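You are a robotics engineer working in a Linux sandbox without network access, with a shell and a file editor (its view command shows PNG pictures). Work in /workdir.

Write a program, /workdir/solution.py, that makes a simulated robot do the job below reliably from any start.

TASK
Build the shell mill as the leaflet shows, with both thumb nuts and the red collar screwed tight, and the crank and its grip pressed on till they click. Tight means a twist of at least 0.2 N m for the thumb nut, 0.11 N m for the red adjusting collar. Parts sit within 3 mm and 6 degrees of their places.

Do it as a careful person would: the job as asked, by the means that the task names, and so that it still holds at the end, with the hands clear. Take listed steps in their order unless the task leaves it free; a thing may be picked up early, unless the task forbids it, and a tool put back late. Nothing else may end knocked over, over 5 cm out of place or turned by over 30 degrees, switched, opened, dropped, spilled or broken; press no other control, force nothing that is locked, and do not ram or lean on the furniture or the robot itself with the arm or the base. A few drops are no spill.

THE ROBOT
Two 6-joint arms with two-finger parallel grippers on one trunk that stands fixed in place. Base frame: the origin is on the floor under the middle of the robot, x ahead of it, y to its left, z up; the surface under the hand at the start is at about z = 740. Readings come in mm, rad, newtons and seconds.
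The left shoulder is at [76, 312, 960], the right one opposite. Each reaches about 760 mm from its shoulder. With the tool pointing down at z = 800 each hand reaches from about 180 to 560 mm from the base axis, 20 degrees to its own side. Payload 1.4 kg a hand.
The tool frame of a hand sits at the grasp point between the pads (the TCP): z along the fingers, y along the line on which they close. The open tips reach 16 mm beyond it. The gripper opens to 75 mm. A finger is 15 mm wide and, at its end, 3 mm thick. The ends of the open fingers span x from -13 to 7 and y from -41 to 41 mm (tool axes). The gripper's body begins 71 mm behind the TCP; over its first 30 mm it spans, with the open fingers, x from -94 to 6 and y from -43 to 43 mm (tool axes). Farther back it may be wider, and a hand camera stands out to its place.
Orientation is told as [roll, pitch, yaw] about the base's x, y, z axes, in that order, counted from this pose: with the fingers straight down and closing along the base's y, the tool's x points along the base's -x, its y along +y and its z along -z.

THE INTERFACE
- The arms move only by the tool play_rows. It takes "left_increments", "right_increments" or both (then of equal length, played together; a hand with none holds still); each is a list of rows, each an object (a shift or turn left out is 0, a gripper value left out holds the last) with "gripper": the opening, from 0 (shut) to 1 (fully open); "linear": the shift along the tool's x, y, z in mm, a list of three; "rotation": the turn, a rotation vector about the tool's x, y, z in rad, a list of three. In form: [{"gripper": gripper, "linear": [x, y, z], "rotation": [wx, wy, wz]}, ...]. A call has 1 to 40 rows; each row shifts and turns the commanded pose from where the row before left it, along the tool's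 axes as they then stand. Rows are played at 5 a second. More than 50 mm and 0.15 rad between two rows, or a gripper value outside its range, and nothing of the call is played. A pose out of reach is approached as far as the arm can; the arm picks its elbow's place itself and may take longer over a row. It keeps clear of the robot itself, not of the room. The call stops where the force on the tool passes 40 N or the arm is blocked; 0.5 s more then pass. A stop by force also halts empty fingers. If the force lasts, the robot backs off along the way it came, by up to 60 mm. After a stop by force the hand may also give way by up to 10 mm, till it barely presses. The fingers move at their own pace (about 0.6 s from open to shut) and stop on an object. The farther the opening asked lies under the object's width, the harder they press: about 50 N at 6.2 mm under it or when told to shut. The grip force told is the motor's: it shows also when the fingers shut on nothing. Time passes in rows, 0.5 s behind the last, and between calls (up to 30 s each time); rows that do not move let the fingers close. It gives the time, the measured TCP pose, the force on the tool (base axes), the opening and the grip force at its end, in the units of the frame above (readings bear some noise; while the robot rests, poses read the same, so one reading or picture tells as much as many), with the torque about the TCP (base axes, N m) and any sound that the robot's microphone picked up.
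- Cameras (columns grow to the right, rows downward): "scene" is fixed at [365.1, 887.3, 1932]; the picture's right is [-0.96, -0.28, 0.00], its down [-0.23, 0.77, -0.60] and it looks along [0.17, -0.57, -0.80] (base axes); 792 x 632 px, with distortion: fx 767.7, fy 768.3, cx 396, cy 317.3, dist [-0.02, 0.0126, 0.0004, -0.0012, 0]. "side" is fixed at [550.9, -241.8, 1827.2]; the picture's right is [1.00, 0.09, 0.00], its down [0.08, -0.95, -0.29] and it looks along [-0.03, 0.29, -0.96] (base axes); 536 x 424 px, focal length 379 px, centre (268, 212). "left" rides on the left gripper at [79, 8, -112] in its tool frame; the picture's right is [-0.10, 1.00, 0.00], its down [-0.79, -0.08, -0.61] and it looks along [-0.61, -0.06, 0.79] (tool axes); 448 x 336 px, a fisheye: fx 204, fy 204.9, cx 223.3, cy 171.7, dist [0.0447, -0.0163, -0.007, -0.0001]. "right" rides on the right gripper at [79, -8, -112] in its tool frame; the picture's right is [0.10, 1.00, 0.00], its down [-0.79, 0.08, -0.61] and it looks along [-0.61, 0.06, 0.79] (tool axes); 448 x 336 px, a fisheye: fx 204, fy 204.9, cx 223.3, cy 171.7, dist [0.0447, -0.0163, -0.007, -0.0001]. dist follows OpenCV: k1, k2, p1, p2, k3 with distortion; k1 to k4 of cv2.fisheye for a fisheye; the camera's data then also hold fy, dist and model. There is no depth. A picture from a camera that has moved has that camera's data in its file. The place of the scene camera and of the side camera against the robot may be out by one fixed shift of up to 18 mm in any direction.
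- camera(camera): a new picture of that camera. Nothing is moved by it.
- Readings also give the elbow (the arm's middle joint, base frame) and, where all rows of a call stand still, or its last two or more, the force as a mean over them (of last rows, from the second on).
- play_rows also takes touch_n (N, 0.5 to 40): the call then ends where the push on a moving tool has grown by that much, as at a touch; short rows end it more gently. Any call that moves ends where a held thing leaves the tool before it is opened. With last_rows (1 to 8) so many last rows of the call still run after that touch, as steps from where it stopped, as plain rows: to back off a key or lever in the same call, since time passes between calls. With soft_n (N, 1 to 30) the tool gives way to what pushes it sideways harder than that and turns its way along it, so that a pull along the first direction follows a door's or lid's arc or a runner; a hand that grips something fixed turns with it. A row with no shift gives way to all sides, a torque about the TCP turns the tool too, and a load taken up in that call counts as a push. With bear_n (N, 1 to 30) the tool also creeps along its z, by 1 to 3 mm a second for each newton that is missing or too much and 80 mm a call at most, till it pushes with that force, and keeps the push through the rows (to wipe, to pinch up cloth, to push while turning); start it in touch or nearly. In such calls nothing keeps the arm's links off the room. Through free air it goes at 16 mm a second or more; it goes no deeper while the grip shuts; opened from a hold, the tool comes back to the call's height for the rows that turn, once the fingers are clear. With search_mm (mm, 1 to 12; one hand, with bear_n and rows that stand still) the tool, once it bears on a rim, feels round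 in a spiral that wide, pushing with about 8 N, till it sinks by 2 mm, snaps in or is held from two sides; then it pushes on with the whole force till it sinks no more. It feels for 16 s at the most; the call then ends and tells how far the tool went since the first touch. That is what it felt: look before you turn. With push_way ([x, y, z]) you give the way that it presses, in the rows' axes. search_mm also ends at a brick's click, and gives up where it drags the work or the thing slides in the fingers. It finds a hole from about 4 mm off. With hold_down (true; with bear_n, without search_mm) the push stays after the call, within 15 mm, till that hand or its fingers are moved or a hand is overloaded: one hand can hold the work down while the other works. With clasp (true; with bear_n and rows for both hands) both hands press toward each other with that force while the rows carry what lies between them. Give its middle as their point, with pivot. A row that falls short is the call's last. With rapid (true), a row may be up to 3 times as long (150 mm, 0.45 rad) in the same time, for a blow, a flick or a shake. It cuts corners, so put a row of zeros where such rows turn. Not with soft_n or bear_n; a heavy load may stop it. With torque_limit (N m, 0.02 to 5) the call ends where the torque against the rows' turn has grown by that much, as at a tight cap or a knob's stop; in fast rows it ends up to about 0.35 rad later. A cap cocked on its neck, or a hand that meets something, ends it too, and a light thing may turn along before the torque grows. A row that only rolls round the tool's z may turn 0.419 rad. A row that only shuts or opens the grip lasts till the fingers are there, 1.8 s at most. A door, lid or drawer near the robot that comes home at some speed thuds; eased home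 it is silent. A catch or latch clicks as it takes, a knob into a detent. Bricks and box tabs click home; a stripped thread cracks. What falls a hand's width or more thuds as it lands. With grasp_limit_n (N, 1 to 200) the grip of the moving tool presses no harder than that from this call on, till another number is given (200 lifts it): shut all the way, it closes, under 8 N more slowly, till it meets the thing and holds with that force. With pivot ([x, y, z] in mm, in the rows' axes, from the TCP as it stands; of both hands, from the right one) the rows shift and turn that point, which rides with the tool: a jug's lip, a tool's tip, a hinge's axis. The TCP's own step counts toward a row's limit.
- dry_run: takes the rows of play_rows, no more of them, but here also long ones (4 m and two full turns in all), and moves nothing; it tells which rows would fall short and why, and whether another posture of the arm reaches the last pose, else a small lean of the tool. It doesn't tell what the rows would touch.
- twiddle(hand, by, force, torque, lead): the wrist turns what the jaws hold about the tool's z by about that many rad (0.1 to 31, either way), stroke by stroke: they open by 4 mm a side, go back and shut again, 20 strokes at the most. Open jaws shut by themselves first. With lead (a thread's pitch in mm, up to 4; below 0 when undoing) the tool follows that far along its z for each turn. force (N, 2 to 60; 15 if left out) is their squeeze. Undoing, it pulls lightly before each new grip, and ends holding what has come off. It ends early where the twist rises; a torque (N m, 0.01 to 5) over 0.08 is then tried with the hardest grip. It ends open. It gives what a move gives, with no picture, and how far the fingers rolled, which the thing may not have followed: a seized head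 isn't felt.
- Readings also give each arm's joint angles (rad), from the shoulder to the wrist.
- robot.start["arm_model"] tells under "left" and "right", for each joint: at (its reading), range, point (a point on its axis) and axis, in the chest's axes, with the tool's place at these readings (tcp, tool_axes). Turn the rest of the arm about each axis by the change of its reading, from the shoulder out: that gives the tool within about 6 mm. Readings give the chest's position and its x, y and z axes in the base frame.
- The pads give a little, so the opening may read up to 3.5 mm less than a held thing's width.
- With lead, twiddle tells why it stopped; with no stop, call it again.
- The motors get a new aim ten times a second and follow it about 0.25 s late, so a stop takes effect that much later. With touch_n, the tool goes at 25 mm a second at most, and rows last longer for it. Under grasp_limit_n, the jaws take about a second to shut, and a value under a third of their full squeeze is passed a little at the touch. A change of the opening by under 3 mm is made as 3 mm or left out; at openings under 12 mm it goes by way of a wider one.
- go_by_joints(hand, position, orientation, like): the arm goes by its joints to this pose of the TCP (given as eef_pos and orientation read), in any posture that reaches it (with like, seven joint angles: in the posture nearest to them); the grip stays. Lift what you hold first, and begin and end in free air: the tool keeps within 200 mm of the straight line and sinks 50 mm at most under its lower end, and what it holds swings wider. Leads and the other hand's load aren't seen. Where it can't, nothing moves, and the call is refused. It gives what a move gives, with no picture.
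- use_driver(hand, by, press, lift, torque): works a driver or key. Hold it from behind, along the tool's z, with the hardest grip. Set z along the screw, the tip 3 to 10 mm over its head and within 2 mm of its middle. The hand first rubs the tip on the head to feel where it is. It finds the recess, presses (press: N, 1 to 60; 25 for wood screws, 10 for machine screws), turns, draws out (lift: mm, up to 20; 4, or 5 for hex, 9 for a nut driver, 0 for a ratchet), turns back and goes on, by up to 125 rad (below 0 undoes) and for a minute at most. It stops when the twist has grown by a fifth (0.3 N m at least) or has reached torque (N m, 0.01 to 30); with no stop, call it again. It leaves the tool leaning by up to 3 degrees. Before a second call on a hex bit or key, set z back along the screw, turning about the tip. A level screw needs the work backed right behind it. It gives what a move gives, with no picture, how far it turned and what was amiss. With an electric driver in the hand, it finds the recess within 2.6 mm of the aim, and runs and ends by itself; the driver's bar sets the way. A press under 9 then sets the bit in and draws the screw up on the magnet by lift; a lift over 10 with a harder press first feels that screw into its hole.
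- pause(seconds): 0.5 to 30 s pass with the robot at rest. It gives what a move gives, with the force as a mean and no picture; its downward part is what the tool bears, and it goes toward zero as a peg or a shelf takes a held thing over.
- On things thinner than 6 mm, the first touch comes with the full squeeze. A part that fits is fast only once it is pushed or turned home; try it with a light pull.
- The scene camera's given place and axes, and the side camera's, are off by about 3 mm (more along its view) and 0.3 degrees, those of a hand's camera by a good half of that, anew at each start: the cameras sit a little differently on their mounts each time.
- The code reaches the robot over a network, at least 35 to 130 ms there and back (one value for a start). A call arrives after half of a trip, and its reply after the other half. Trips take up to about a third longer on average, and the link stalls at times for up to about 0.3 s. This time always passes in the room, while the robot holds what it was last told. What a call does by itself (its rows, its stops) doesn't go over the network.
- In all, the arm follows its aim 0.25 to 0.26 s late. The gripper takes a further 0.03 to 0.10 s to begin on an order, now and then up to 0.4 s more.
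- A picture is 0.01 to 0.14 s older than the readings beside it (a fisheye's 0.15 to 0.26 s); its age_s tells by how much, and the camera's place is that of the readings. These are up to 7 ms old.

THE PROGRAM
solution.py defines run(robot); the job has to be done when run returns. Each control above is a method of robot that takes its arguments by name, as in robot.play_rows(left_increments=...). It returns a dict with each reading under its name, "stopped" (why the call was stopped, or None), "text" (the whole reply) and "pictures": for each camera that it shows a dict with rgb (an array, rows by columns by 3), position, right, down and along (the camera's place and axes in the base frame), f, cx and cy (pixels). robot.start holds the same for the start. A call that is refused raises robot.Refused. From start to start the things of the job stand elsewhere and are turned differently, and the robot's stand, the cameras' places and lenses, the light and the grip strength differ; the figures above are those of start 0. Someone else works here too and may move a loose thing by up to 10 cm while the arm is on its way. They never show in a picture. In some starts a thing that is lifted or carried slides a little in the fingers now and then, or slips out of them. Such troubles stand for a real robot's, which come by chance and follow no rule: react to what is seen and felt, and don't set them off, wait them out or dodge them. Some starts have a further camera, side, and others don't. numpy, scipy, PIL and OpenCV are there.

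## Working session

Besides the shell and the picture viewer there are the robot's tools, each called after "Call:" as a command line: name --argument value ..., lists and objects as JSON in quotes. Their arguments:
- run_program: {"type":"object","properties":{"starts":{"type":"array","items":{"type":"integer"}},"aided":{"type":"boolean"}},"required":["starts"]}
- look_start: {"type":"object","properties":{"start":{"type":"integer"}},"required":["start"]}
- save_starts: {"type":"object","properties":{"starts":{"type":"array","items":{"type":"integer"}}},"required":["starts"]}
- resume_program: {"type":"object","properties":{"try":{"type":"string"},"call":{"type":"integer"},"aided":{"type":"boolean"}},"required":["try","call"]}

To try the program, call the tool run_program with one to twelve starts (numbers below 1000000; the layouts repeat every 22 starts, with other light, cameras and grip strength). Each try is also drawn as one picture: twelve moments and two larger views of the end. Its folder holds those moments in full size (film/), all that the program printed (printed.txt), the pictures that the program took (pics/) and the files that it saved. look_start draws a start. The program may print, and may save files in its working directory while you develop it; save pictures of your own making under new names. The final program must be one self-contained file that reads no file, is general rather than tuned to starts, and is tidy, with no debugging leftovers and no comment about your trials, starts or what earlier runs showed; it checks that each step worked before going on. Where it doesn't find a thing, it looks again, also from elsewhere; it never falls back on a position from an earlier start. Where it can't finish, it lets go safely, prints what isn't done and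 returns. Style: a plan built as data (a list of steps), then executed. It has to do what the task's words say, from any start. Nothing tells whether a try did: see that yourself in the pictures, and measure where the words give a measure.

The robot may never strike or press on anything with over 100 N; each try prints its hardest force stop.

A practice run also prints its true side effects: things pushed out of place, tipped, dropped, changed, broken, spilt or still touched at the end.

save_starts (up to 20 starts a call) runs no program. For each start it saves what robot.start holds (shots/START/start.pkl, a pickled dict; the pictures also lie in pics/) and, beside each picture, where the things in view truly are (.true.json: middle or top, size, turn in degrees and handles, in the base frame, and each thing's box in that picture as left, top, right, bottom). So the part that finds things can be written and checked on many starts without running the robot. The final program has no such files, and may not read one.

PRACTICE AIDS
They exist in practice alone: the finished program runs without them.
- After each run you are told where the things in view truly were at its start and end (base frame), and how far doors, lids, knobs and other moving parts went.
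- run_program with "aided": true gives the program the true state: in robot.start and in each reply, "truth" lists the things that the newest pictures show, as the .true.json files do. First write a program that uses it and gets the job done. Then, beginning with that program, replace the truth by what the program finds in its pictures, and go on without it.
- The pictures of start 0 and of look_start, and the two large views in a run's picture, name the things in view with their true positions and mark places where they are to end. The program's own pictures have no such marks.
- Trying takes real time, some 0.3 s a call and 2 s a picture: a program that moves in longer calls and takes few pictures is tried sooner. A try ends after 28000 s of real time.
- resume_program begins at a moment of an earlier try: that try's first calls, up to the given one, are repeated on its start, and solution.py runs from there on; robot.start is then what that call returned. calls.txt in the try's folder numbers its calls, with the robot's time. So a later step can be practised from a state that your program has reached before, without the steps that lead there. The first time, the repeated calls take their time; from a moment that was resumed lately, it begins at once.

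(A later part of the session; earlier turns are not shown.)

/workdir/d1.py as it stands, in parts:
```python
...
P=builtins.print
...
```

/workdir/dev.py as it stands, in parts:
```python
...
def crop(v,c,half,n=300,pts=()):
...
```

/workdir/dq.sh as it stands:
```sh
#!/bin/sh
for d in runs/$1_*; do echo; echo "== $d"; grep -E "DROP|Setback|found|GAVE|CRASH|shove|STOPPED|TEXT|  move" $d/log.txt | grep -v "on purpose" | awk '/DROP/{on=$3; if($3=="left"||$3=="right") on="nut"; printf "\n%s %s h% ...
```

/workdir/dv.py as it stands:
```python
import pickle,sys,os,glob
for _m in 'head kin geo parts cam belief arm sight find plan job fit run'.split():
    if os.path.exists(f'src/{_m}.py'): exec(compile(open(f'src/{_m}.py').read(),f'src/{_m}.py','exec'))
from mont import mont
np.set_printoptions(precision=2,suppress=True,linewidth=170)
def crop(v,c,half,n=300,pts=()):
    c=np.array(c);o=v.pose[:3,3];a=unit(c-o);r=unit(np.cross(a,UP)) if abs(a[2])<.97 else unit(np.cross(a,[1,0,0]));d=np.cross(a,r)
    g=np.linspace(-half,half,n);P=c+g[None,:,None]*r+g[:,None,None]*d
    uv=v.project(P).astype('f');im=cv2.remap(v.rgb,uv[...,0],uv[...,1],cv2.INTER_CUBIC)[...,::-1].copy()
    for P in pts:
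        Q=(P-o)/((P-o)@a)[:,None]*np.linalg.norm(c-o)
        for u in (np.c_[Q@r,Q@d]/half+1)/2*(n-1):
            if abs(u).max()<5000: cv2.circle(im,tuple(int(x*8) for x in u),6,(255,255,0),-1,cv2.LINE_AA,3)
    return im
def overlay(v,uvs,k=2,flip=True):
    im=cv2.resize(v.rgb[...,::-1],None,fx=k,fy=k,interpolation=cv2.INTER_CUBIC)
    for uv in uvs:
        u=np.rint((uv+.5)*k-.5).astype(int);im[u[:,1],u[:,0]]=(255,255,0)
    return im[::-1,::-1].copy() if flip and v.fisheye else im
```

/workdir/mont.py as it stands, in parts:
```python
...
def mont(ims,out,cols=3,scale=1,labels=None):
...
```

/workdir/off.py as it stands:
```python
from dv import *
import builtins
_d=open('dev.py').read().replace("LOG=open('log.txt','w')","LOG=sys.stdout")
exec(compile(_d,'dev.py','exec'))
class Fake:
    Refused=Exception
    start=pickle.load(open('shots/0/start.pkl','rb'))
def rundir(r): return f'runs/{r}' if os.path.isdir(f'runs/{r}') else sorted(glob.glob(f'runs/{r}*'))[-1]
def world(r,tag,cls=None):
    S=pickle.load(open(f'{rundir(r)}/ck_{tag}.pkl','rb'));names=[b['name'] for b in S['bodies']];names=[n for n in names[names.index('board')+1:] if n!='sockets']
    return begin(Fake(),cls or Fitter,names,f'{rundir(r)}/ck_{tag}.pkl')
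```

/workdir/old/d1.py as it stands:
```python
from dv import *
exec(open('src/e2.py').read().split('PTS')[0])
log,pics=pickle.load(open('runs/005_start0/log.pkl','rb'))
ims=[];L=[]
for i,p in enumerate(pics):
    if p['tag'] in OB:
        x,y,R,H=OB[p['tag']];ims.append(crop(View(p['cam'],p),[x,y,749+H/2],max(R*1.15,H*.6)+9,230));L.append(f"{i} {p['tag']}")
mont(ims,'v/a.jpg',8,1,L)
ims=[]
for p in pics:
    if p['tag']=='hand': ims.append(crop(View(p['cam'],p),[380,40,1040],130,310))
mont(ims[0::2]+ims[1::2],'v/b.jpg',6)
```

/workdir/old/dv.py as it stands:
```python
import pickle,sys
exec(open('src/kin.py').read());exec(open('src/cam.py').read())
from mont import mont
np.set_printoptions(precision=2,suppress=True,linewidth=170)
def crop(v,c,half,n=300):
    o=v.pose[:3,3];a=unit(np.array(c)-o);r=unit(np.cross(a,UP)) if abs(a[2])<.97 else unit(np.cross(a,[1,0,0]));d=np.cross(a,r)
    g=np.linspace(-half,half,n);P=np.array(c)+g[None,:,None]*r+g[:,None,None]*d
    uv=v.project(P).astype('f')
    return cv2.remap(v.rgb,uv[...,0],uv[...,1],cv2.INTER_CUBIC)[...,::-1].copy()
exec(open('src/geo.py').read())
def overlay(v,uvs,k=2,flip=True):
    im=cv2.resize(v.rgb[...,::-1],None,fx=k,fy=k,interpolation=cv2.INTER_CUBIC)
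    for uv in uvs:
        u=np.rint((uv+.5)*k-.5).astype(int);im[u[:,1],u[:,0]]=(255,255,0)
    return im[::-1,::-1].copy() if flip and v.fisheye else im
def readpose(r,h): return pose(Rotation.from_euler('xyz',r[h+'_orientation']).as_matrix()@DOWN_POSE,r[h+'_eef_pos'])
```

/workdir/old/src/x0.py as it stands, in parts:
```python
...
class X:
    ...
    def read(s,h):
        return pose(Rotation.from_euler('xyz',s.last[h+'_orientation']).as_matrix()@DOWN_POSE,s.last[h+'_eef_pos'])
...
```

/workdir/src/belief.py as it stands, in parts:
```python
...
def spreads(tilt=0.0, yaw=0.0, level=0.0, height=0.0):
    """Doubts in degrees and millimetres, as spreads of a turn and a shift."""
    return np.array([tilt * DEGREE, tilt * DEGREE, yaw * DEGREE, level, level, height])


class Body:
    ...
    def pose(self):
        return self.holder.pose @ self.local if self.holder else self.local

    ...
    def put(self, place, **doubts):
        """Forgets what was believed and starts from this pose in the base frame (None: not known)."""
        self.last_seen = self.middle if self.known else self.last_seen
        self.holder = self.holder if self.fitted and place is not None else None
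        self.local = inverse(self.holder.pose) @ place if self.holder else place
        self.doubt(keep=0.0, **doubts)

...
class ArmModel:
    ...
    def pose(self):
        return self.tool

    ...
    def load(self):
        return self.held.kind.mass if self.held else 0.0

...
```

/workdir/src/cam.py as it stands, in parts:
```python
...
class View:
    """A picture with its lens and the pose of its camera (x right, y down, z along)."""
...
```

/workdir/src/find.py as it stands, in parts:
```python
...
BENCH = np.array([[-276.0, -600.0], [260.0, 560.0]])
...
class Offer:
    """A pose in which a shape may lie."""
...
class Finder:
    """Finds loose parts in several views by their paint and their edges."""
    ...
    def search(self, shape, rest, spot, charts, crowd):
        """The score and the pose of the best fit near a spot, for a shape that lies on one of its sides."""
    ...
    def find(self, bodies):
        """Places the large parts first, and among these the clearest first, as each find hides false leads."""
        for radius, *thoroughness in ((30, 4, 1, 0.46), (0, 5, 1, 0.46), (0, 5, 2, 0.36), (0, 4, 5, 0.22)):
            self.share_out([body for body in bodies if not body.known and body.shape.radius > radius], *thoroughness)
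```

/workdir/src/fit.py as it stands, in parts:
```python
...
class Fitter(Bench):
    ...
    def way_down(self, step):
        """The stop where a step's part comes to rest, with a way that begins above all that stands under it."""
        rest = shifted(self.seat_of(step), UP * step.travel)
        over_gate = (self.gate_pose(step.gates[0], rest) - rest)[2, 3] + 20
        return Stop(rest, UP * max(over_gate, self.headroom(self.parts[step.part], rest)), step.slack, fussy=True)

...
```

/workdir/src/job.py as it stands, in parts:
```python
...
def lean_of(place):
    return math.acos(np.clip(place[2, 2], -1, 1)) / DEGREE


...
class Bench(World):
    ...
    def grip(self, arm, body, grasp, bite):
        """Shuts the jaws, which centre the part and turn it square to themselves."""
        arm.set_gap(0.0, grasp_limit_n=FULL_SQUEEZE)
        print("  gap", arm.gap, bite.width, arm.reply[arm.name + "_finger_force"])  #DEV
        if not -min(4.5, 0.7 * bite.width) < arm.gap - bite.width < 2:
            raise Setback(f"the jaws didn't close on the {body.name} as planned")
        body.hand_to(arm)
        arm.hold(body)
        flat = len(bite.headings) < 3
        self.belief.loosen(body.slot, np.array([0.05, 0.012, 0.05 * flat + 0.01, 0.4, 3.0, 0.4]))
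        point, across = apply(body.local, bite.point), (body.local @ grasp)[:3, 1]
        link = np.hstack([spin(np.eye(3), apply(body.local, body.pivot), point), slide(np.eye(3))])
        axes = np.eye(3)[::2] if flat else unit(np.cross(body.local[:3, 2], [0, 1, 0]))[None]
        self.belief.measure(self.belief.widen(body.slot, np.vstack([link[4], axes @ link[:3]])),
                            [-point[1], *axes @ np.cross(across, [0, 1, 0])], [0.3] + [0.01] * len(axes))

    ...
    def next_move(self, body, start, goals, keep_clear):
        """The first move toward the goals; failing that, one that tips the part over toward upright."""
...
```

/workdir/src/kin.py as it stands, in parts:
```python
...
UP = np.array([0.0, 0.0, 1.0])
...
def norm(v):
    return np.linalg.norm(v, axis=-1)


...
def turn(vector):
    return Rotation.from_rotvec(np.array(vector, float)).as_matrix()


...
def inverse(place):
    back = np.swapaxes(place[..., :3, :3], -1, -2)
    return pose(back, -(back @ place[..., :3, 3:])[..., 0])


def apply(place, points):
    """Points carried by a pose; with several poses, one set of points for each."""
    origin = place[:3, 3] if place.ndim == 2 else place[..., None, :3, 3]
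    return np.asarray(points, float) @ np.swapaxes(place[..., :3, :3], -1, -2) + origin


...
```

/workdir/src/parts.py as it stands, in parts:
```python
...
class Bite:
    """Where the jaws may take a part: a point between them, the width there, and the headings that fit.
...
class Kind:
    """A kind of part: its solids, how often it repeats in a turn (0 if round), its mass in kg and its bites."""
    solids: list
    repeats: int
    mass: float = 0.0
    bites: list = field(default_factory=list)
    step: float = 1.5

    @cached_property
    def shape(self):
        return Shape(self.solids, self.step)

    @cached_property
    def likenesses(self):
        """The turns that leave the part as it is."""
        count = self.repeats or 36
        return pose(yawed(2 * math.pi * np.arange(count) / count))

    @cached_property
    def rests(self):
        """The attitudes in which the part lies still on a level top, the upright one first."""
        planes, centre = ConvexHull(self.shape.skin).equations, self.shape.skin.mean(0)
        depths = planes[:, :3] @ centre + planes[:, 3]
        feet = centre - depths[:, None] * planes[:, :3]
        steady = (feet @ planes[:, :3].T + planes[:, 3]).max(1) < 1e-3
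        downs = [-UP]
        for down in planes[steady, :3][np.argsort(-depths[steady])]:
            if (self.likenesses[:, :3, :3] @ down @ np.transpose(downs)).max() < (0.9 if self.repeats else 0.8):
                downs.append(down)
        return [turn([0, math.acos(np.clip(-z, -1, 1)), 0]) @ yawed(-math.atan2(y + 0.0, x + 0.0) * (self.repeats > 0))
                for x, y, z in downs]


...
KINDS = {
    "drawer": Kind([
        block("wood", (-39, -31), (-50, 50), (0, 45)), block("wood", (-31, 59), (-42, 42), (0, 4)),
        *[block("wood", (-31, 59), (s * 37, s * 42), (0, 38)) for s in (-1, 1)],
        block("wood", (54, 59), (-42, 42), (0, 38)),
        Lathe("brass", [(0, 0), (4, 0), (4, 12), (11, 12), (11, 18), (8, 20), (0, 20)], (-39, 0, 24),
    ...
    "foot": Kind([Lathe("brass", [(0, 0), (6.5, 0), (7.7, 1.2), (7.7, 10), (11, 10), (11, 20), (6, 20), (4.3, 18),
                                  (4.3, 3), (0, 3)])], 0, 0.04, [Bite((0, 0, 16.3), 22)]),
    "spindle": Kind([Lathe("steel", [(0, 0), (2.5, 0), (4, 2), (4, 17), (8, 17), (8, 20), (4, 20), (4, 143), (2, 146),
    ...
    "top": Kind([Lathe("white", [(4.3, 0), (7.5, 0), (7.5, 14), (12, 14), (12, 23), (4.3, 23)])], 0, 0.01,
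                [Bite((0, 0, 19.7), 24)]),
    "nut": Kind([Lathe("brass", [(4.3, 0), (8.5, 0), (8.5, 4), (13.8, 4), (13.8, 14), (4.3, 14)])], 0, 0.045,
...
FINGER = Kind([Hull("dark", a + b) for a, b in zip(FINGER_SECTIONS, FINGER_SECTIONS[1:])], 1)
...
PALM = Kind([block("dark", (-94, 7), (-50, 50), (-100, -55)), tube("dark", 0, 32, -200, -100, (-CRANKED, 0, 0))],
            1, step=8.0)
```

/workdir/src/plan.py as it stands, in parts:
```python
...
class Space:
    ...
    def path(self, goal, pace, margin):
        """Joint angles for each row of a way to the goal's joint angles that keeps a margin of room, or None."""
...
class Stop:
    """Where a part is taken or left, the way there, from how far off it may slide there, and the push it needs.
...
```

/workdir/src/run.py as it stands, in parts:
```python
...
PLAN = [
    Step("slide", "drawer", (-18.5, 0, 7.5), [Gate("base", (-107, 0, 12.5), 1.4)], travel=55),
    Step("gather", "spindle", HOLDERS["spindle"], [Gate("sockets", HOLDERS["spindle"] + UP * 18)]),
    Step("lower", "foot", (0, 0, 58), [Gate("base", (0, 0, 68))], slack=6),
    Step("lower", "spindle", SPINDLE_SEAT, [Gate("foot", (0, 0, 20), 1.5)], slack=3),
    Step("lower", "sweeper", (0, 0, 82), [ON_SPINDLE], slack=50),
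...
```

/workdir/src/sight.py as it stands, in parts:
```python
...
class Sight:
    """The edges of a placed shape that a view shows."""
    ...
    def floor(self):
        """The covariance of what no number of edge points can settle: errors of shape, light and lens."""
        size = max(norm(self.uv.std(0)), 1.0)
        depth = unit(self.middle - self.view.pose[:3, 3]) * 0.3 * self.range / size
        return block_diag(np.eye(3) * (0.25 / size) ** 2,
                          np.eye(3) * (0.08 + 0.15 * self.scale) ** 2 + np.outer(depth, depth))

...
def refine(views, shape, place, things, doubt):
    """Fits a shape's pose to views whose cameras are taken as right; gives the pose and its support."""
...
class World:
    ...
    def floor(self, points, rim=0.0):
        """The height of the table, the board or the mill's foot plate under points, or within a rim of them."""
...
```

```bash
cd /workdir && cat > d4.py <<'E'
from d1 import *
import json,re
from PIL import Image
def views(r,w,a,b):
    R={(x['call'],x['name']):x for x in pickle.load(open(f'runs/{r}/rec.pkl','rb'))};out=[]
    for f in sorted(glob.glob(f'runs/{r}/pics/*.png')):
        n,name=re.search(r'(\d+)_(\w+)\.png',f).groups();n=int(n);J=json.load(open(f[:-3]+'json'))
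        yield n,name,f,J,R
if __name__=='__main__':
    r='049_start2014';w=world(r,'f196')
    for n,name,f,J,R in views(r,w,0,0):
        if 180<n<260: P(n,name,{k:J[k] for k in J if k in('t','call','age_s','position')},[k for k,x in R.items() if norm(x['pose'][:3,3]-J['position'])<25 and k[1]==name][:5])
    P(len(glob.glob(f'runs/{r}/pics/*.png')),len(R),list(J))
E
python3 d4.py; cat f1.py | head -30; grep -n "def hands" -A10 src/sight.py
```

```text
187 right {'position': [320.2, -122.0, 843.0], 'age_s': 0.248} [(158, 'right')]
192 left {'position': [289.6, 7.4, 830.0], 'age_s': 0.176} [(162, 'left')]
194 left {'position': [289.3, 8.5, 794.8], 'age_s': 0.169} [(164, 'left')]
208 left {'position': [325.3, 6.8, 808.6], 'age_s': 0.184} [(177, 'left')]
209 right {'position': [196.4, -415.6, 1101.0], 'age_s': 0.254} [(178, 'right')]
213 left {'position': [305.4, 118.0, 877.5], 'age_s': 0.161} [(182, 'left')]
218 right {'position': [281.0, -43.4, 791.4], 'age_s': 0.23} [(186, 'right')]
220 right {'position': [282.9, -44.8, 776.3], 'age_s': 0.259} [(188, 'right')]
226 right {'position': [284.0, -47.6, 800.3], 'age_s': 0.251} [(186, 'right'), (194, 'right')]
233 right {'position': [334.9, -8.5, 1029.7], 'age_s': 0.238} [(63, 'right'), (200, 'right'), (292, 'right'), (485, 'right'), (894, 'right')]
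236 left {'position': [405.7, 134.5, 1003.4], 'age_s': 0.169} [(203, 'left')]
238 left {'position': [326.7, 8.0, 1003.2], 'age_s': 0.173} [(205, 'left')]
241 left {'position': [381.8, 88.2, 874.5], 'age_s': 0.159} [(207, 'left')]
243 left {'position': [276.3, 59.0, 797.1], 'age_s': 0.186} [(209, 'left')]
245 left {'position': [487.2, 139.5, 831.9], 'age_s': 0.174} [(211, 'left')]
249 right {'position': [282.5, -114.6, 1004.1], 'age_s': 0.244} [(214, 'right'), (925, 'right')]
251 right {'position': [279.0, -252.9, 1002.6], 'age_s': 0.237} [(24, 'right'), (216, 'right')]
253 right {'position': [283.8, -365.4, 1002.3], 'age_s': 0.231} [(26, 'right'), (218, 'right')]
255 right {'position': [457.6, -377.5, 1003.4], 'age_s': 0.26} [(28, 'right'), (220, 'right')]
257 right {'position': [470.6, -274.4, 1001.5], 'age_s': 0.236} [(30, 'right'), (222, 'right')]
259 right {'position': [513.7, -227.3, 970.4], 'age_s': 0.233} [(32, 'right'), (224, 'right'), (693, 'right'), (935, 'right')]
376 372 ['position', 'right', 'down', 'along', 'f', 'cx', 'cy', 'fy', 'dist', 'model', 'age_s']
from f0 import *
from tr import NAMES
def true_poses(D):
    T=D['truth'];m=np.array([t for t in T if t['name']=='mill spindle'][0]['centre'])-[25,145,73];out=[]
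    for t in T:
        n=NAMES[t['name']];k=KINDS[n];R=yawed((t['yaw']+90)*DEGREE)
        out.append((n,D['mill']@pose(R,np.array(t['centre'])-m-R@k.shape.middle),t['tilt']))
    return out
def hands_of(v):
    o=[]
    for h,(mo,sl,gap,tool) in v.arms.items():
        o+=[(PALM.shape,tool)]+[(FINGER.shape,tool@pose(np.diag([1,s,1]),[0,s*gap/2,0])) for s in(-1,1)]
    return o
SS=[0,1,2,3,4,8,10,11,12,16,18,21]
if __name__=='__main__':
  S={}
  for s in SS:
    D,V=load(s);P=true_poses(D)
    for v in V:
        if v.tag in('mill','scene'): continue
        g=np.stack(np.meshgrid(np.arange(448),np.arange(336)),-1).reshape(-1,2);g=g[v.shows(g)]
        rays=v.rays(g)@v.pose[:3,:3].T;eye=v.pose[:3,3]
        B=[('hand',a,b) for a,b in hands_of(v)]+[('mill',MILL.shape,D['mill']),('board',PLANK.shape,D['mill']),('table',Shape([block('',(-260,150),(-470,520),(-30,-9))],30),D['mill'])]+[(n if t<3 else 'x',KINDS[n].shape,p) for n,p,t in P]
        dep=np.array([sh.cast((eye-p[:3,3])@p[:3,:3],rays@p[:3,:3])[0] for n,sh,p in B]);lab=np.where(dep.min(0)<450,dep.argmin(0),-1)
        L=np.log(cv2.GaussianBlur(v.rgb.astype('f'),(0,0),.7)[g[:,1],g[:,0]]+12)
        b=np.median(L[lab==7],0);L=L-b
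        F=np.c_[L[:,0]-L[:,1],L[:,2]-L[:,1],L[:,1]]
        if v is V[4] or v is V[13]: print(s,v.name,np.exp(b)-12)
        for i,(n,_,_) in enumerate(B): S.setdefault(n,[]).append(F[lab==i][::20 if n in('board','table','hand') else 1])
  ims=[];lb=[]
169:    def hands(self):
170-        return [each for arm in self.arms.values() for each in arm.hand_at(arm.tool)]
171-
172-    def sight(self, view, body):
173-        view.pose = self.cameras[view.name].camera
174-        others = [(thing.shape, thing.pose) for thing in (self.plank, *self.things) if thing is not body]
175-        return Sight(view, body.shape, body.pose, others + self.hands())
176-
177-    def snap(self, name):
178-        time.sleep(0.3)
179-        view = View(name, self.robot.camera(camera=name)["pictures"][name])
```

```bash
cd /workdir && grep -n "def hand_at" -A8 src/*.py | cut -c1-190; cat > d4.py <<'E'
from d1 import *
import json,re
from PIL import Image
def views(r,a,b):
    R=pickle.load(open(f'runs/{r}/rec.pkl','rb'));out=[]
    F=sorted((int(os.path.basename(f).split('_')[0]),f) for f in glob.glob(f'runs/{r}/pics/*.png'));F=[f for n,f in F if n]
    assert len(F)==len(R),(len(F),len(R))
    for f,x in zip(F,R):
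        if a<=x['call']<=b:
            v=View(x['name'],{**json.load(open(f[:-3]+'json')),'rgb':np.array(Image.open(f).convert('RGB'))});v.pose=x['pose']
            for tool,gap in x['tools'].values(): v.hands+=[(PALM.shape,tool)]+[(FINGER.shape,tool@pose(np.diag([1,s,1]),[0,s*gap/2,0])) for s in(-1,1)]
            out.append(v)
    return out
if __name__=='__main__':
    ims=[]
    for r,t,a,b in(('049_start2014','f196',196,211),('049_start2014','f196',196,245),('049_start2020','f245',245,300)):
        w=world(r,t);V=views(r,a,b);B=w.parts['foot'];R0=KINDS['foot'].rests[:3]
        for rests in (R0,R0+[turn([0,math.pi/2,0])]):
            KINDS['foot'].rests=rests
            for _ in range(3):
                B.put(None);Finder(w,V).find([B]);P(r,len(V),len(rests),round(B.score,2),round(lean_of(B.pose)),B.pose[:3,2],B.middle)
            near=sorted(V,key=lambda v:norm(v.pose[:3,3]-B.middle))[:3]
            if b!=245:
                if len(rests)==3: ims+=[crop(v,B.middle,28) for v in near]
                else: ims+=[crop(v,B.middle,28,pts=[Sight(v,B.shape,B.pose).points]) for v in near]
    mont(ims,'v/a.jpg',6)
E
python3 d4.py
```

```text
src/arm.py:91:    def hand_at(self, tool):
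src/arm.py-92-        """The shapes of the hand, each with its pose."""
src/arm.py-93-        return [(finger.shape, tool @ finger.local) for finger in self.fingers] + [(PALM.shape, tool)]
src/arm.py-94-
src/arm.py-95-    def rows_through(self, aims, rapid):
src/arm.py-96-        rows = []
src/arm.py-97-        for aim in aims:
src/arm.py-98-            step = inverse(self.aim) @ aim
src/arm.py-99-            size = max(norm(step[:3, 3]) / 49, norm(turn_vector(step)) / 0.148) / (3 if rapid else 1)
049_start2014 6 3 0.51 87 [-0.97 -0.24  0.05] [397.2   19.54 759.28]
049_start2014 6 3 0.36 80 [-0.98 -0.11  0.17] [397.41  19.34 758.99]
049_start2014 6 3 0.51 87 [-0.97 -0.24  0.05] [397.19  19.54 759.3 ]
049_start2014 6 4 0.56 90 [-0.97 -0.26 -0.  ] [397.47  19.63 759.41]
049_start2014 6 4 0.56 90 [-0.97 -0.26 -0.  ] [397.47  19.63 759.41]
049_start2014 6 4 0.56 90 [-0.97 -0.26 -0.  ] [397.47  19.64 759.41]
049_start2014 22 3 0.28 0 [-0.  0.  1.] [395.47  22.52 758.9 ]
049_start2014 22 3 0.28 74 [ 0.44 -0.85  0.28] [395.66  21.34 759.04]
049_start2014 22 3 0.28 0 [-0.  0.  1.] [395.38  22.6  758.94]
049_start2014 22 4 0.46 91 [-0.96 -0.28 -0.02] [397.53  19.45 759.11]
049_start2014 22 4 0.46 91 [-0.96 -0.28 -0.02] [397.52  19.45 759.11]
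049_start2014 22 4 0.45 91 [-0.96 -0.28 -0.02] [397.52  19.47 759.12]
049_start2020 24 3 0.25 67 [-0.33 -0.86  0.39] [ 743.76 -507.77  751.39]
049_start2020 24 3 0.26 64 [-0.6  -0.66  0.44] [366.28 130.22 759.78]
049_start2020 24 3 0.26 65 [-0.36 -0.83  0.42] [ 745.81 -509.47  750.36]
049_start2020 24 4 0.55 90 [-0.9   0.43 -0.01] [365.19 126.86 759.32]
049_start2020 24 4 0.56 91 [-0.91  0.42 -0.01] [365.31 126.89 759.26]
049_start2020 24 4 0.56 91 [-0.91  0.42 -0.01] [365.31 126.89 759.26]
```

View /workdir/v/a.jpg

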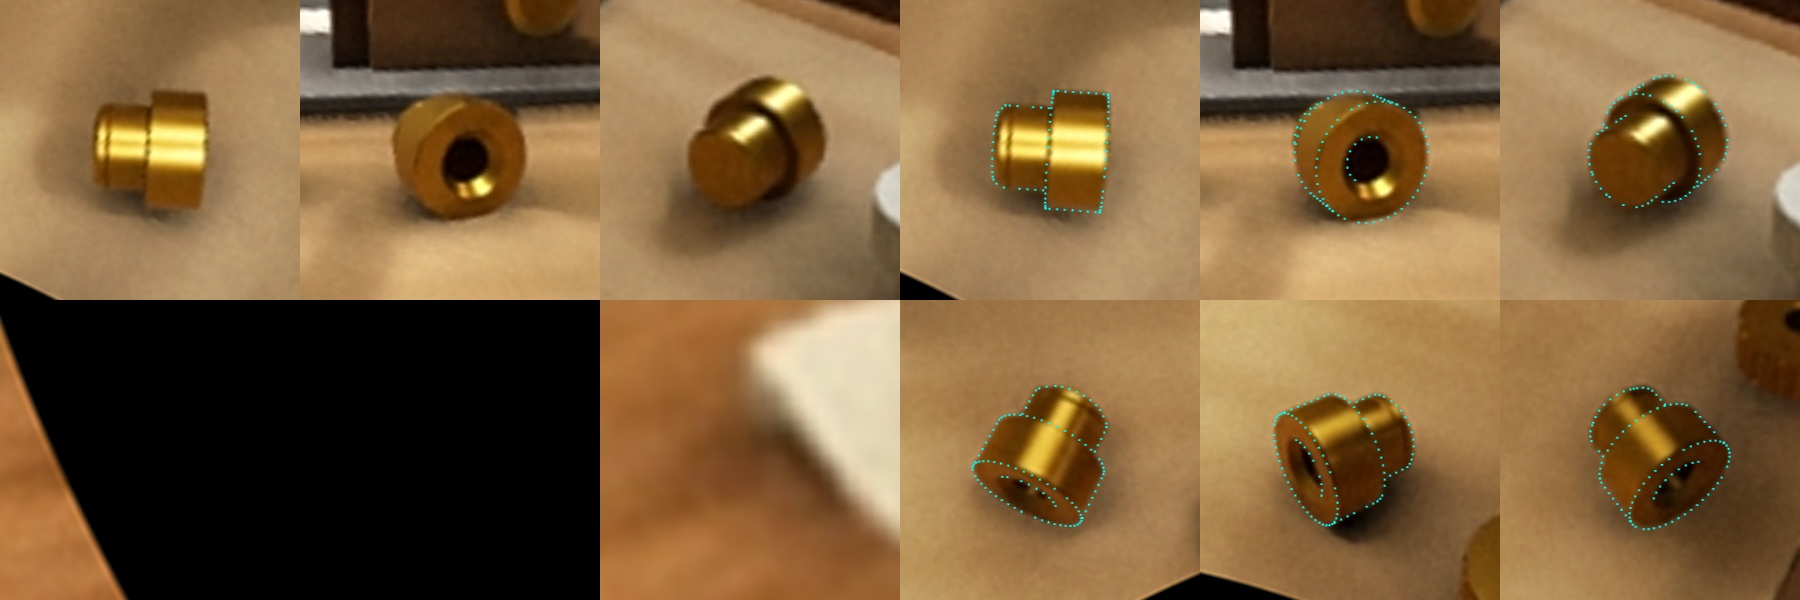

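```bash
cd /workdir && cat ed.py && python3 - <<'E'
import re
def sub(f,a,b):
    s=open(f).read();assert s.count(a)==1,(f,a,s.count(a));open(f,'w').write(s.replace(a,b))
sub('src/parts.py','''    """A kind of part: its solids, how often it repeats in a turn (0 if round), its mass in kg and its bites."""
''','''    """A kind of part: its solids, how often it repeats in a turn (0 if round), its mass in kg and its bites.

    A top-heavy part can also lie level on the rim of its head."""
''')
sub('src/parts.py','''    step: float = 1.5

    @cached_property
    def shape''','''    step: float = 1.5
    top_heavy: bool = False

    @cached_property
    def shape''')
sub('src/parts.py','''                for x, y, z in downs]''','''                for x, y, z in downs + [(1, 0, 0)] * self.top_heavy]''')
sub('src/parts.py','''[Bite((0, 0, 16.3), 22)]),''','''[Bite((0, 0, 16.3), 22)], top_heavy=True),''')
sub('src/parts.py','''[Bite((0, 0, 19.7), 24)]),''','''[Bite((0, 0, 19.7), 24)], top_heavy=True),''')
sub('src/job.py','flat = len(bite.headings) < 3','flat = bite.endwise or len(bite.headings) < 3')
E
cat > d5.py <<'E'
from d4 import *
import inspect
PR=[5.0,1.5]
def offer(self, shape, place, charts):
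        outline = apply(place, shape.middle + (shape.skin - shape.middle) * (1 + 3 / shape.radius))
        step = np.ptp(self.world.floor(outline)) > 1
        doubts = dict(tilt=5.0, height=1.5) if step else dict(tilt=PR[0],height=PR[1]) if abs(place[2, 2]) < 0.9 else dict(tilt=0.3, height=0.2)
        place, support = refine([chart.view for chart in charts], shape, place, [self.world.plank, *self.world.things],
                                spreads(yaw=6.0, level=3.0, **doubts))
        score = (self.score(shape, place[None], charts, 1.2)[0] + support) / 2
        on_table = apply(inverse(self.world.plank.pose) @ place, shape.middle)[0] > BENCH[0, 0]
        return Offer(on_table * score * (0.95 + 0.05 * place[2, 2]), shape, place, doubts)
Finder.offer=offer
r=sys.argv[1];name=sys.argv[2];step=[s for s in PLAN if s.part==name][-1]
L=open(f'runs/{r}/log.txt').read();S=[(int(a),b) for a,b in re.findall(r'\[(\d+)\] Setback: (.*)',L)]
for (a,_),(b,t) in zip(S,S[1:]):
    if 'no grasp' in t and name in t:
        w=world(r,f'f{b}');V=views(r,a,b);B=w.parts[name];w.setbacks=2
        if B.known: P(r,b,'was',B.middle,round(lean_of(B.pose)),'low %.1f'%(apply(B.pose,B.shape.skin)[:,2].min()-w.plank.pose[2,3]))
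        ls=B.middle if B.known else B.last_seen
        for PR[:] in ((5,1.5),(1,.6),(.4,.3)):
            B.put(None);B.last_seen=ls;Finder(w,V).find([B])
            if not B.known: P('  none');continue
            try: w.next_move(B,Stop(B.pose,UP*32),[w.way_down(step)],());ok='ok'
            except Setback: ok='NOGRASP'
            P('   ',PR,round(B.score,2),B.middle,round(lean_of(B.pose)),'low %.1f'%(apply(B.pose,B.shape.skin)[:,2].min()-w.plank.pose[2,3]),ok,flush=True)
E
nproc; (timeout 500 python3 d5.py 049_start2014 spindle > /tmp/o1 2>&1 & timeout 500 python3 d5.py 049_start2020 spindle > /tmp/o2 2>&1 & timeout 500 python3 d5.py 049_start2005 brush > /tmp/o3 2>&1 & timeout 500 python3 d5.py 049_start2009 spindle > /tmp/o4 2>&1 & wait); cat /tmp/o[1-4]
```

```text
def sub(f,a,b):
    f=f'src/{f}.py';s=open(f).read();assert s.count(a)==1,(f,a,s.count(a));open(f,'w').write(s.replace(a,b))
def cut(f,a,b,new):
    f=f'src/{f}.py';s=open(f).read();i=s.index(a);j=s.index(b,i) if b else len(s);open(f,'w').write(s[:i]+new+s[j:])
2
049_start2014 714 was [355.8   48.94 752.72] 95 low -6.1
    [5, 1.5] 0.42 [356.24  49.89 753.1 ] 95 low -5.3 NOGRASP
    [1, 0.6] 0.5 [683.89  81.36 746.7 ] 91 low -9.1 NOGRASP
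    [0.4, 0.3] 0.43 [356.78  49.19 752.19] 95 low -6.9 NOGRASP
049_start2014 833 was [694.05 322.47 746.37] 88 low -11.9
    [5, 1.5] 0.5 [693.51 340.22 747.96] 89 low -9.5 NOGRASP
    [1, 0.6] 0.46 [685.58  79.2  746.39] 91 low -9.2 NOGRASP
    [0.4, 0.3] 0.45 [695.46 340.27 746.25] 92 low -9.0 NOGRASP
049_start2014 850 was [695.43 341.31 747.55] 89 low -9.9
    [5, 1.5] 0.49 [698.37 347.18 745.07] 90 low -12.0 NOGRASP
    [1, 0.6] 0.49 [697.85 347.39 745.44] 90 low -11.2 NOGRASP
    [0.4, 0.3] 0.48 [697.15 346.92 745.85] 91 low -10.1 NOGRASP
    [5, 1.5] 0.37 [493.39 146.63 754.26] 92 low -0.9 ok
    [1, 0.6] 0.37 [493.32 146.61 754.34] 92 low -0.8 ok
    [0.4, 0.3] 0.48 [684.    56.81 746.19] 92 low -8.9 NOGRASP
049_start2014 907 was [684.61 123.07 748.37] 90 low -8.5
    [5, 1.5] 0.52 [687.44 162.12 747.31] 91 low -8.1 NOGRASP
    [1, 0.6] 0.52 [687.72 147.75 746.62] 92 low -8.5 NOGRASP
    [0.4, 0.3] 0.5 [687.82 138.97 746.2 ] 92 low -9.0 NOGRASP
049_start2020 508 was [474.55 190.24 748.32] 97 low -13.4
    [5, 1.5] 0.49 [806.35 181.25 743.72] 94 low -14.2 NOGRASP
    [1, 0.6] 0.46 [803.08 179.8  744.83] 92 low -11.0 NOGRASP
    [0.4, 0.3] 0.45 [799.82 175.73 745.63] 92 low -9.5 NOGRASP
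049_start2005 1670 was [582.67 262.72 755.08] 89 low -2.0
    [5, 1.5] 0.47 [582.21 263.15 756.19] 87 low -0.6 ok
    [1, 0.6] 0.41 [581.25 262.94 756.61] 88 low 0.1 ok
    [0.4, 0.3] 0.41 [581.26 262.92 756.56] 88 low 0.1 ok
049_start2009 227 was [707.47 207.52 747.7 ] 90 low -8.9
    [5, 1.5] 0.5 [707.24 208.31 747.51] 91 low -8.6 NOGRASP
    [1, 0.6] 0.47 [707.7  208.09 747.  ] 91 low -8.6 NOGRASP
    [0.4, 0.3] 0.45 [708.04 208.29 746.5 ] 92 low -8.8 NOGRASP
049_start2009 243 was [708.35 208.5  746.9 ] 89 low -10.5
    [5, 1.5] 0.58 [721.6  169.29 743.77] 94 low -13.8 NOGRASP
    [1, 0.6] 0.55 [383.52 111.29 755.02] 92 low -0.0 ok
    [0.4, 0.3] 0.57 [717.68 174.78 746.  ] 92 low -9.1 NOGRASP
049_start2009 259 was [705.25 209.23 748.19] 89 low -9.2
    [5, 1.5] 0.51 [707.63 208.36 747.08] 89 low -10.3 NOGRASP
    [1, 0.6] 0.5 [703.43 228.05 746.32] 91 low -9.9 NOGRASP
    [0.4, 0.3] 0.5 [708.71 209.38 745.99] 92 low -9.3 NOGRASP
049_start2009 275 was [710.56 201.99 745.38] 92 low -9.9
    [5, 1.5] 0.51 [709.74 210.04 745.74] 91 low -10.3 NOGRASP
    [1, 0.6] 0.5 [711.74 201.31 745.82] 92 low -9.6 NOGRASP
    [0.4, 0.3] 0.51 [709.37 209.88 745.97] 92 low -9.3 NOGRASP
049_start2009 291 was [700.51 227.76 748.55] 89 low -8.9
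    [5, 1.5] 0.5 [699.05 239.22 747.52] 90 low -9.1 NOGRASP
    [1, 0.6] 0.49 [700.12 234.75 747.52] 91 low -8.4 NOGRASP
    [0.4, 0.3] 0.45 [700.95 236.64 746.55] 91 low -8.9 NOGRASP
049_start2009 339 was [367.18  87.28 753.  ] 95 low -6.4
    [5, 1.5] 0.39 [372.7  112.11 752.94] 93 low -3.5 NOGRASP
    [1, 0.6] 0.4 [371.47 112.45 754.18] 91 low -1.3 ok
    [0.4, 0.3] 0.4 [371.17 112.33 754.54] 91 low -0.9 ok
    [5, 1.5] 0.43 [376.85 111.47 754.22] 91 low -1.3 ok
    [1, 0.6] 0.34 [ 736.49 -723.03  746.51] 92 low -8.5 NOGRASP
    [0.4, 0.3] 0.44 [376.7  111.49 754.79] 91 low -0.7 ok
049_start2009 400 was [701.85 246.02 745.14] 90 low -11.5
    [5, 1.5] 0.5 [359.28  85.13 755.41] 91 low -0.1 ok
    [1, 0.6] 0.49 [359.25  84.99 755.36] 91 low -0.2 ok
    [0.4, 0.3] 0.49 [359.21  84.8  755.31] 92 low -0.0 ok
049_start2009 422 was [720.3  175.13 744.65] 93 low -11.9
    [5, 1.5] 0.54 [373.93 116.7  753.09] 92 low -2.0 NOGRASP
    [1, 0.6] 0.53 [718.76 175.06 746.16] 91 low -9.7 NOGRASP
    [0.4, 0.3] 0.53 [720.23 170.45 746.06] 92 low -9.3 NOGRASP
049_start2009 438 was [712.68 201.56 745.28] 92 low -10.2
    [5, 1.5] 0.56 [704.96 225.04 745.92] 92 low -9.4 NOGRASP
    [1, 0.6] 0.54 [710.32 205.26 745.7 ] 91 low -10.0 NOGRASP
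    [0.4, 0.3] 0.54 [710.61 201.96 746.07] 92 low -9.2 NOGRASP
```

```bash
cd /workdir && grep -n "def open_air" -A12 src/*.py | cut -d- -f3-; grep -n "leaflet" src/*.py | cut -c1-170; cat > d6.py <<'E'
from d4 import *
ims=[]
def gap(w,B):
    x,y,_=apply(inverse(w.plank.pose)@B.pose,B.shape.skin).T;g=np.interp(y,*w.leaflet)-x;return round(g.min()),round(g.mean())
for r in('049_start2009','049_start2014'):
    for f in sorted(glob.glob(f'runs/{r}/ck_f*.pkl')):
        t=re.search(r'ck_(.*)\.pkl',f)[1];w=world(r,t);B=w.parts['spindle']
        if B.known and lean_of(B.pose)>60:
            P(r,t,B.middle,gap(w,B));V=views(r,int(t[1:])-1,int(t[1:]))
            if V: ims.append(crop(V[-1],B.middle,100,pts=[Sight(V[-1],B.shape,B.pose).points]))
mont(ims,'v/a.jpg',5)
for d in sorted(glob.glob('runs/03[068]_*/ck_0.pkl')):
    r=d.split('/')[1];w=world(r,'0')
    if hasattr(w,'leaflet'): P(r,sorted((gap(w,b),b.name) for b in w.parts.values() if b.known)[:2])
E
timeout 500 python3 d6.py
```

```text
src/sight.py:163:    def open_air(self, points):
        """How far points lie over the bench and short of the leaflet."""
        x, y, z = np.moveaxis(apply(inverse(self.plank.pose), points), -1, 0)
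        floor = self.floor(points, rim=0.0 if self.setbacks else 2.5)
        return np.minimum(points[..., 2] - floor, np.interp(y, *self.leaflet) + LEAFLET_LEAN * z - x)

    def hands(self):
        return [each for arm in self.arms.values() for each in arm.hand_at(arm.tool)]

    def sight(self, view, body):
        view.pose = self.cameras[view.name].camera
        others = [(thing.shape, thing.pose) for thing in (self.plank, *self.things) if thing is not body]
        return Sight(view, body.shape, body.pose, others + self.hands())
src/find.py:117:    def leaflet(self):
src/fit.py:22:    """A step of the leaflet: the skill that does it, the part, and its seat in the mill's frame.
src/head.py:1:"""Builds the shell mill of the leaflet with two soft arms and their hand cameras.
src/job.py:120:        self.leaflet = Finder(self, views).leaflet()
src/sight.py:6:UNSEEN_LEAFLET = ([-160.0, -120.0], [260.0, 115.0])  # how far back (y, x) the hands go till the leaflet is found
src/sight.py:134:        self.leaflet, self.setbacks = UNSEEN_LEAFLET, 0
src/sight.py:164:        """How far points lie over the bench and short of the leaflet."""
src/sight.py:167:        return np.minimum(points[..., 2] - floor, np.interp(y, *self.leaflet) + LEAFLET_LEAN * z - x)
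049_start2009 f227 [707.47 207.52 747.7 ] (-28, -15)
049_start2009 f243 [708.35 208.5  746.9 ] (-30, -16)
049_start2009 f259 [705.25 209.23 748.19] (-27, -13)
049_start2009 f275 [710.56 201.99 745.38] (-29, -17)
049_start2009 f291 [700.51 227.76 748.55] (-26, -10)
049_start2009 f339 [367.18  87.28 753.  ] (310, 354)
049_start2009 f400 [701.85 246.02 745.14] (-30, -11)
049_start2009 f422 [720.3  175.13 744.65] (-31, -22)
049_start2009 f438 [712.68 201.56 745.28] (-33, -18)
049_start2009 f454 [711.15 205.67 745.3 ] (-31, -18)
049_start2014 f714 [355.8   48.94 752.72] (275, 313)
049_start2014 f833 [694.05 322.47 746.37] (-25, -16)
049_start2014 f850 [695.43 341.31 747.55] (-26, -17)
049_start2014 f907 [684.61 123.07 748.37] (-20, -12)
030_start10 [((23, 109), 'left nut'), ((67, 95), 'housing')]
030_start11 [((72, 83), 'foot'), ((88, 141), 'bridge')]
030_start15 [((136, 159), 'sweeper'), ((139, 170), 'housing')]
030_start16 [((91, 102), 'foot'), ((106, 125), 'collar')]
030_start18 [((38, 50), 'top'), ((141, 162), 'collar')]
030_start21 [((58, 68), 'foot'), ((67, 98), 'housing')]
030_start3 [((87, 98), 'foot'), ((111, 144), 'housing')]
030_start9 [((70, 139), 'bridge'), ((93, 137), 'housing')]
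036_start23 [((51, 81), 'housing'), ((80, 92), 'top')]
036_start24 [((80, 95), 'right nut'), ((82, 152), 'hopper')]
036_start28 [((26, 38), 'top'), ((65, 95), 'housing')]
036_start29 [((43, 62), 'collar'), ((71, 139), 'bridge')]
036_start30 [((53, 69), 'left nut'), ((58, 72), 'top')]
036_start35 [((42, 56), 'foot'), ((117, 126), 'spindle')]
036_start36 [((52, 65), 'foot'), ((65, 111), 'right nut')]
036_start37 [((137, 159), 'sweeper'), ((143, 173), 'housing')]
036_start38 [((91, 102), 'foot'), ((107, 126), 'collar')]
036_start39 [((28, 56), 'guard'), ((126, 135), 'brush')]
038_start44 [((145, 154), 'spindle'), ((146, 176), 'housing')]
038_start47 [((83, 96), 'foot'), ((111, 143), 'housing')]
038_start48 [((71, 84), 'top'), ((94, 154), 'hopper')]
038_start49 [((103, 133), 'housing'), ((131, 139), 'spindle')]
038_start53 [((71, 139), 'bridge'), ((94, 137), 'housing')]
038_start54 [((23, 109), 'left nut'), ((62, 94), 'housing')]
038_start55 [((72, 83), 'foot'), ((88, 141), 'bridge')]
038_start56 [((55, 85), 'housing'), ((83, 91), 'spindle')]
038_start62 [((35, 46), 'top'), ((140, 162), 'collar')]
038_start63 [((27, 57), 'housing'), ((59, 71), 'foot')]
038_start64 [((85, 98), 'top'), ((99, 130), 'housing')]
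038_start65 [((57, 68), 'foot'), ((67, 99), 'housing')]
```

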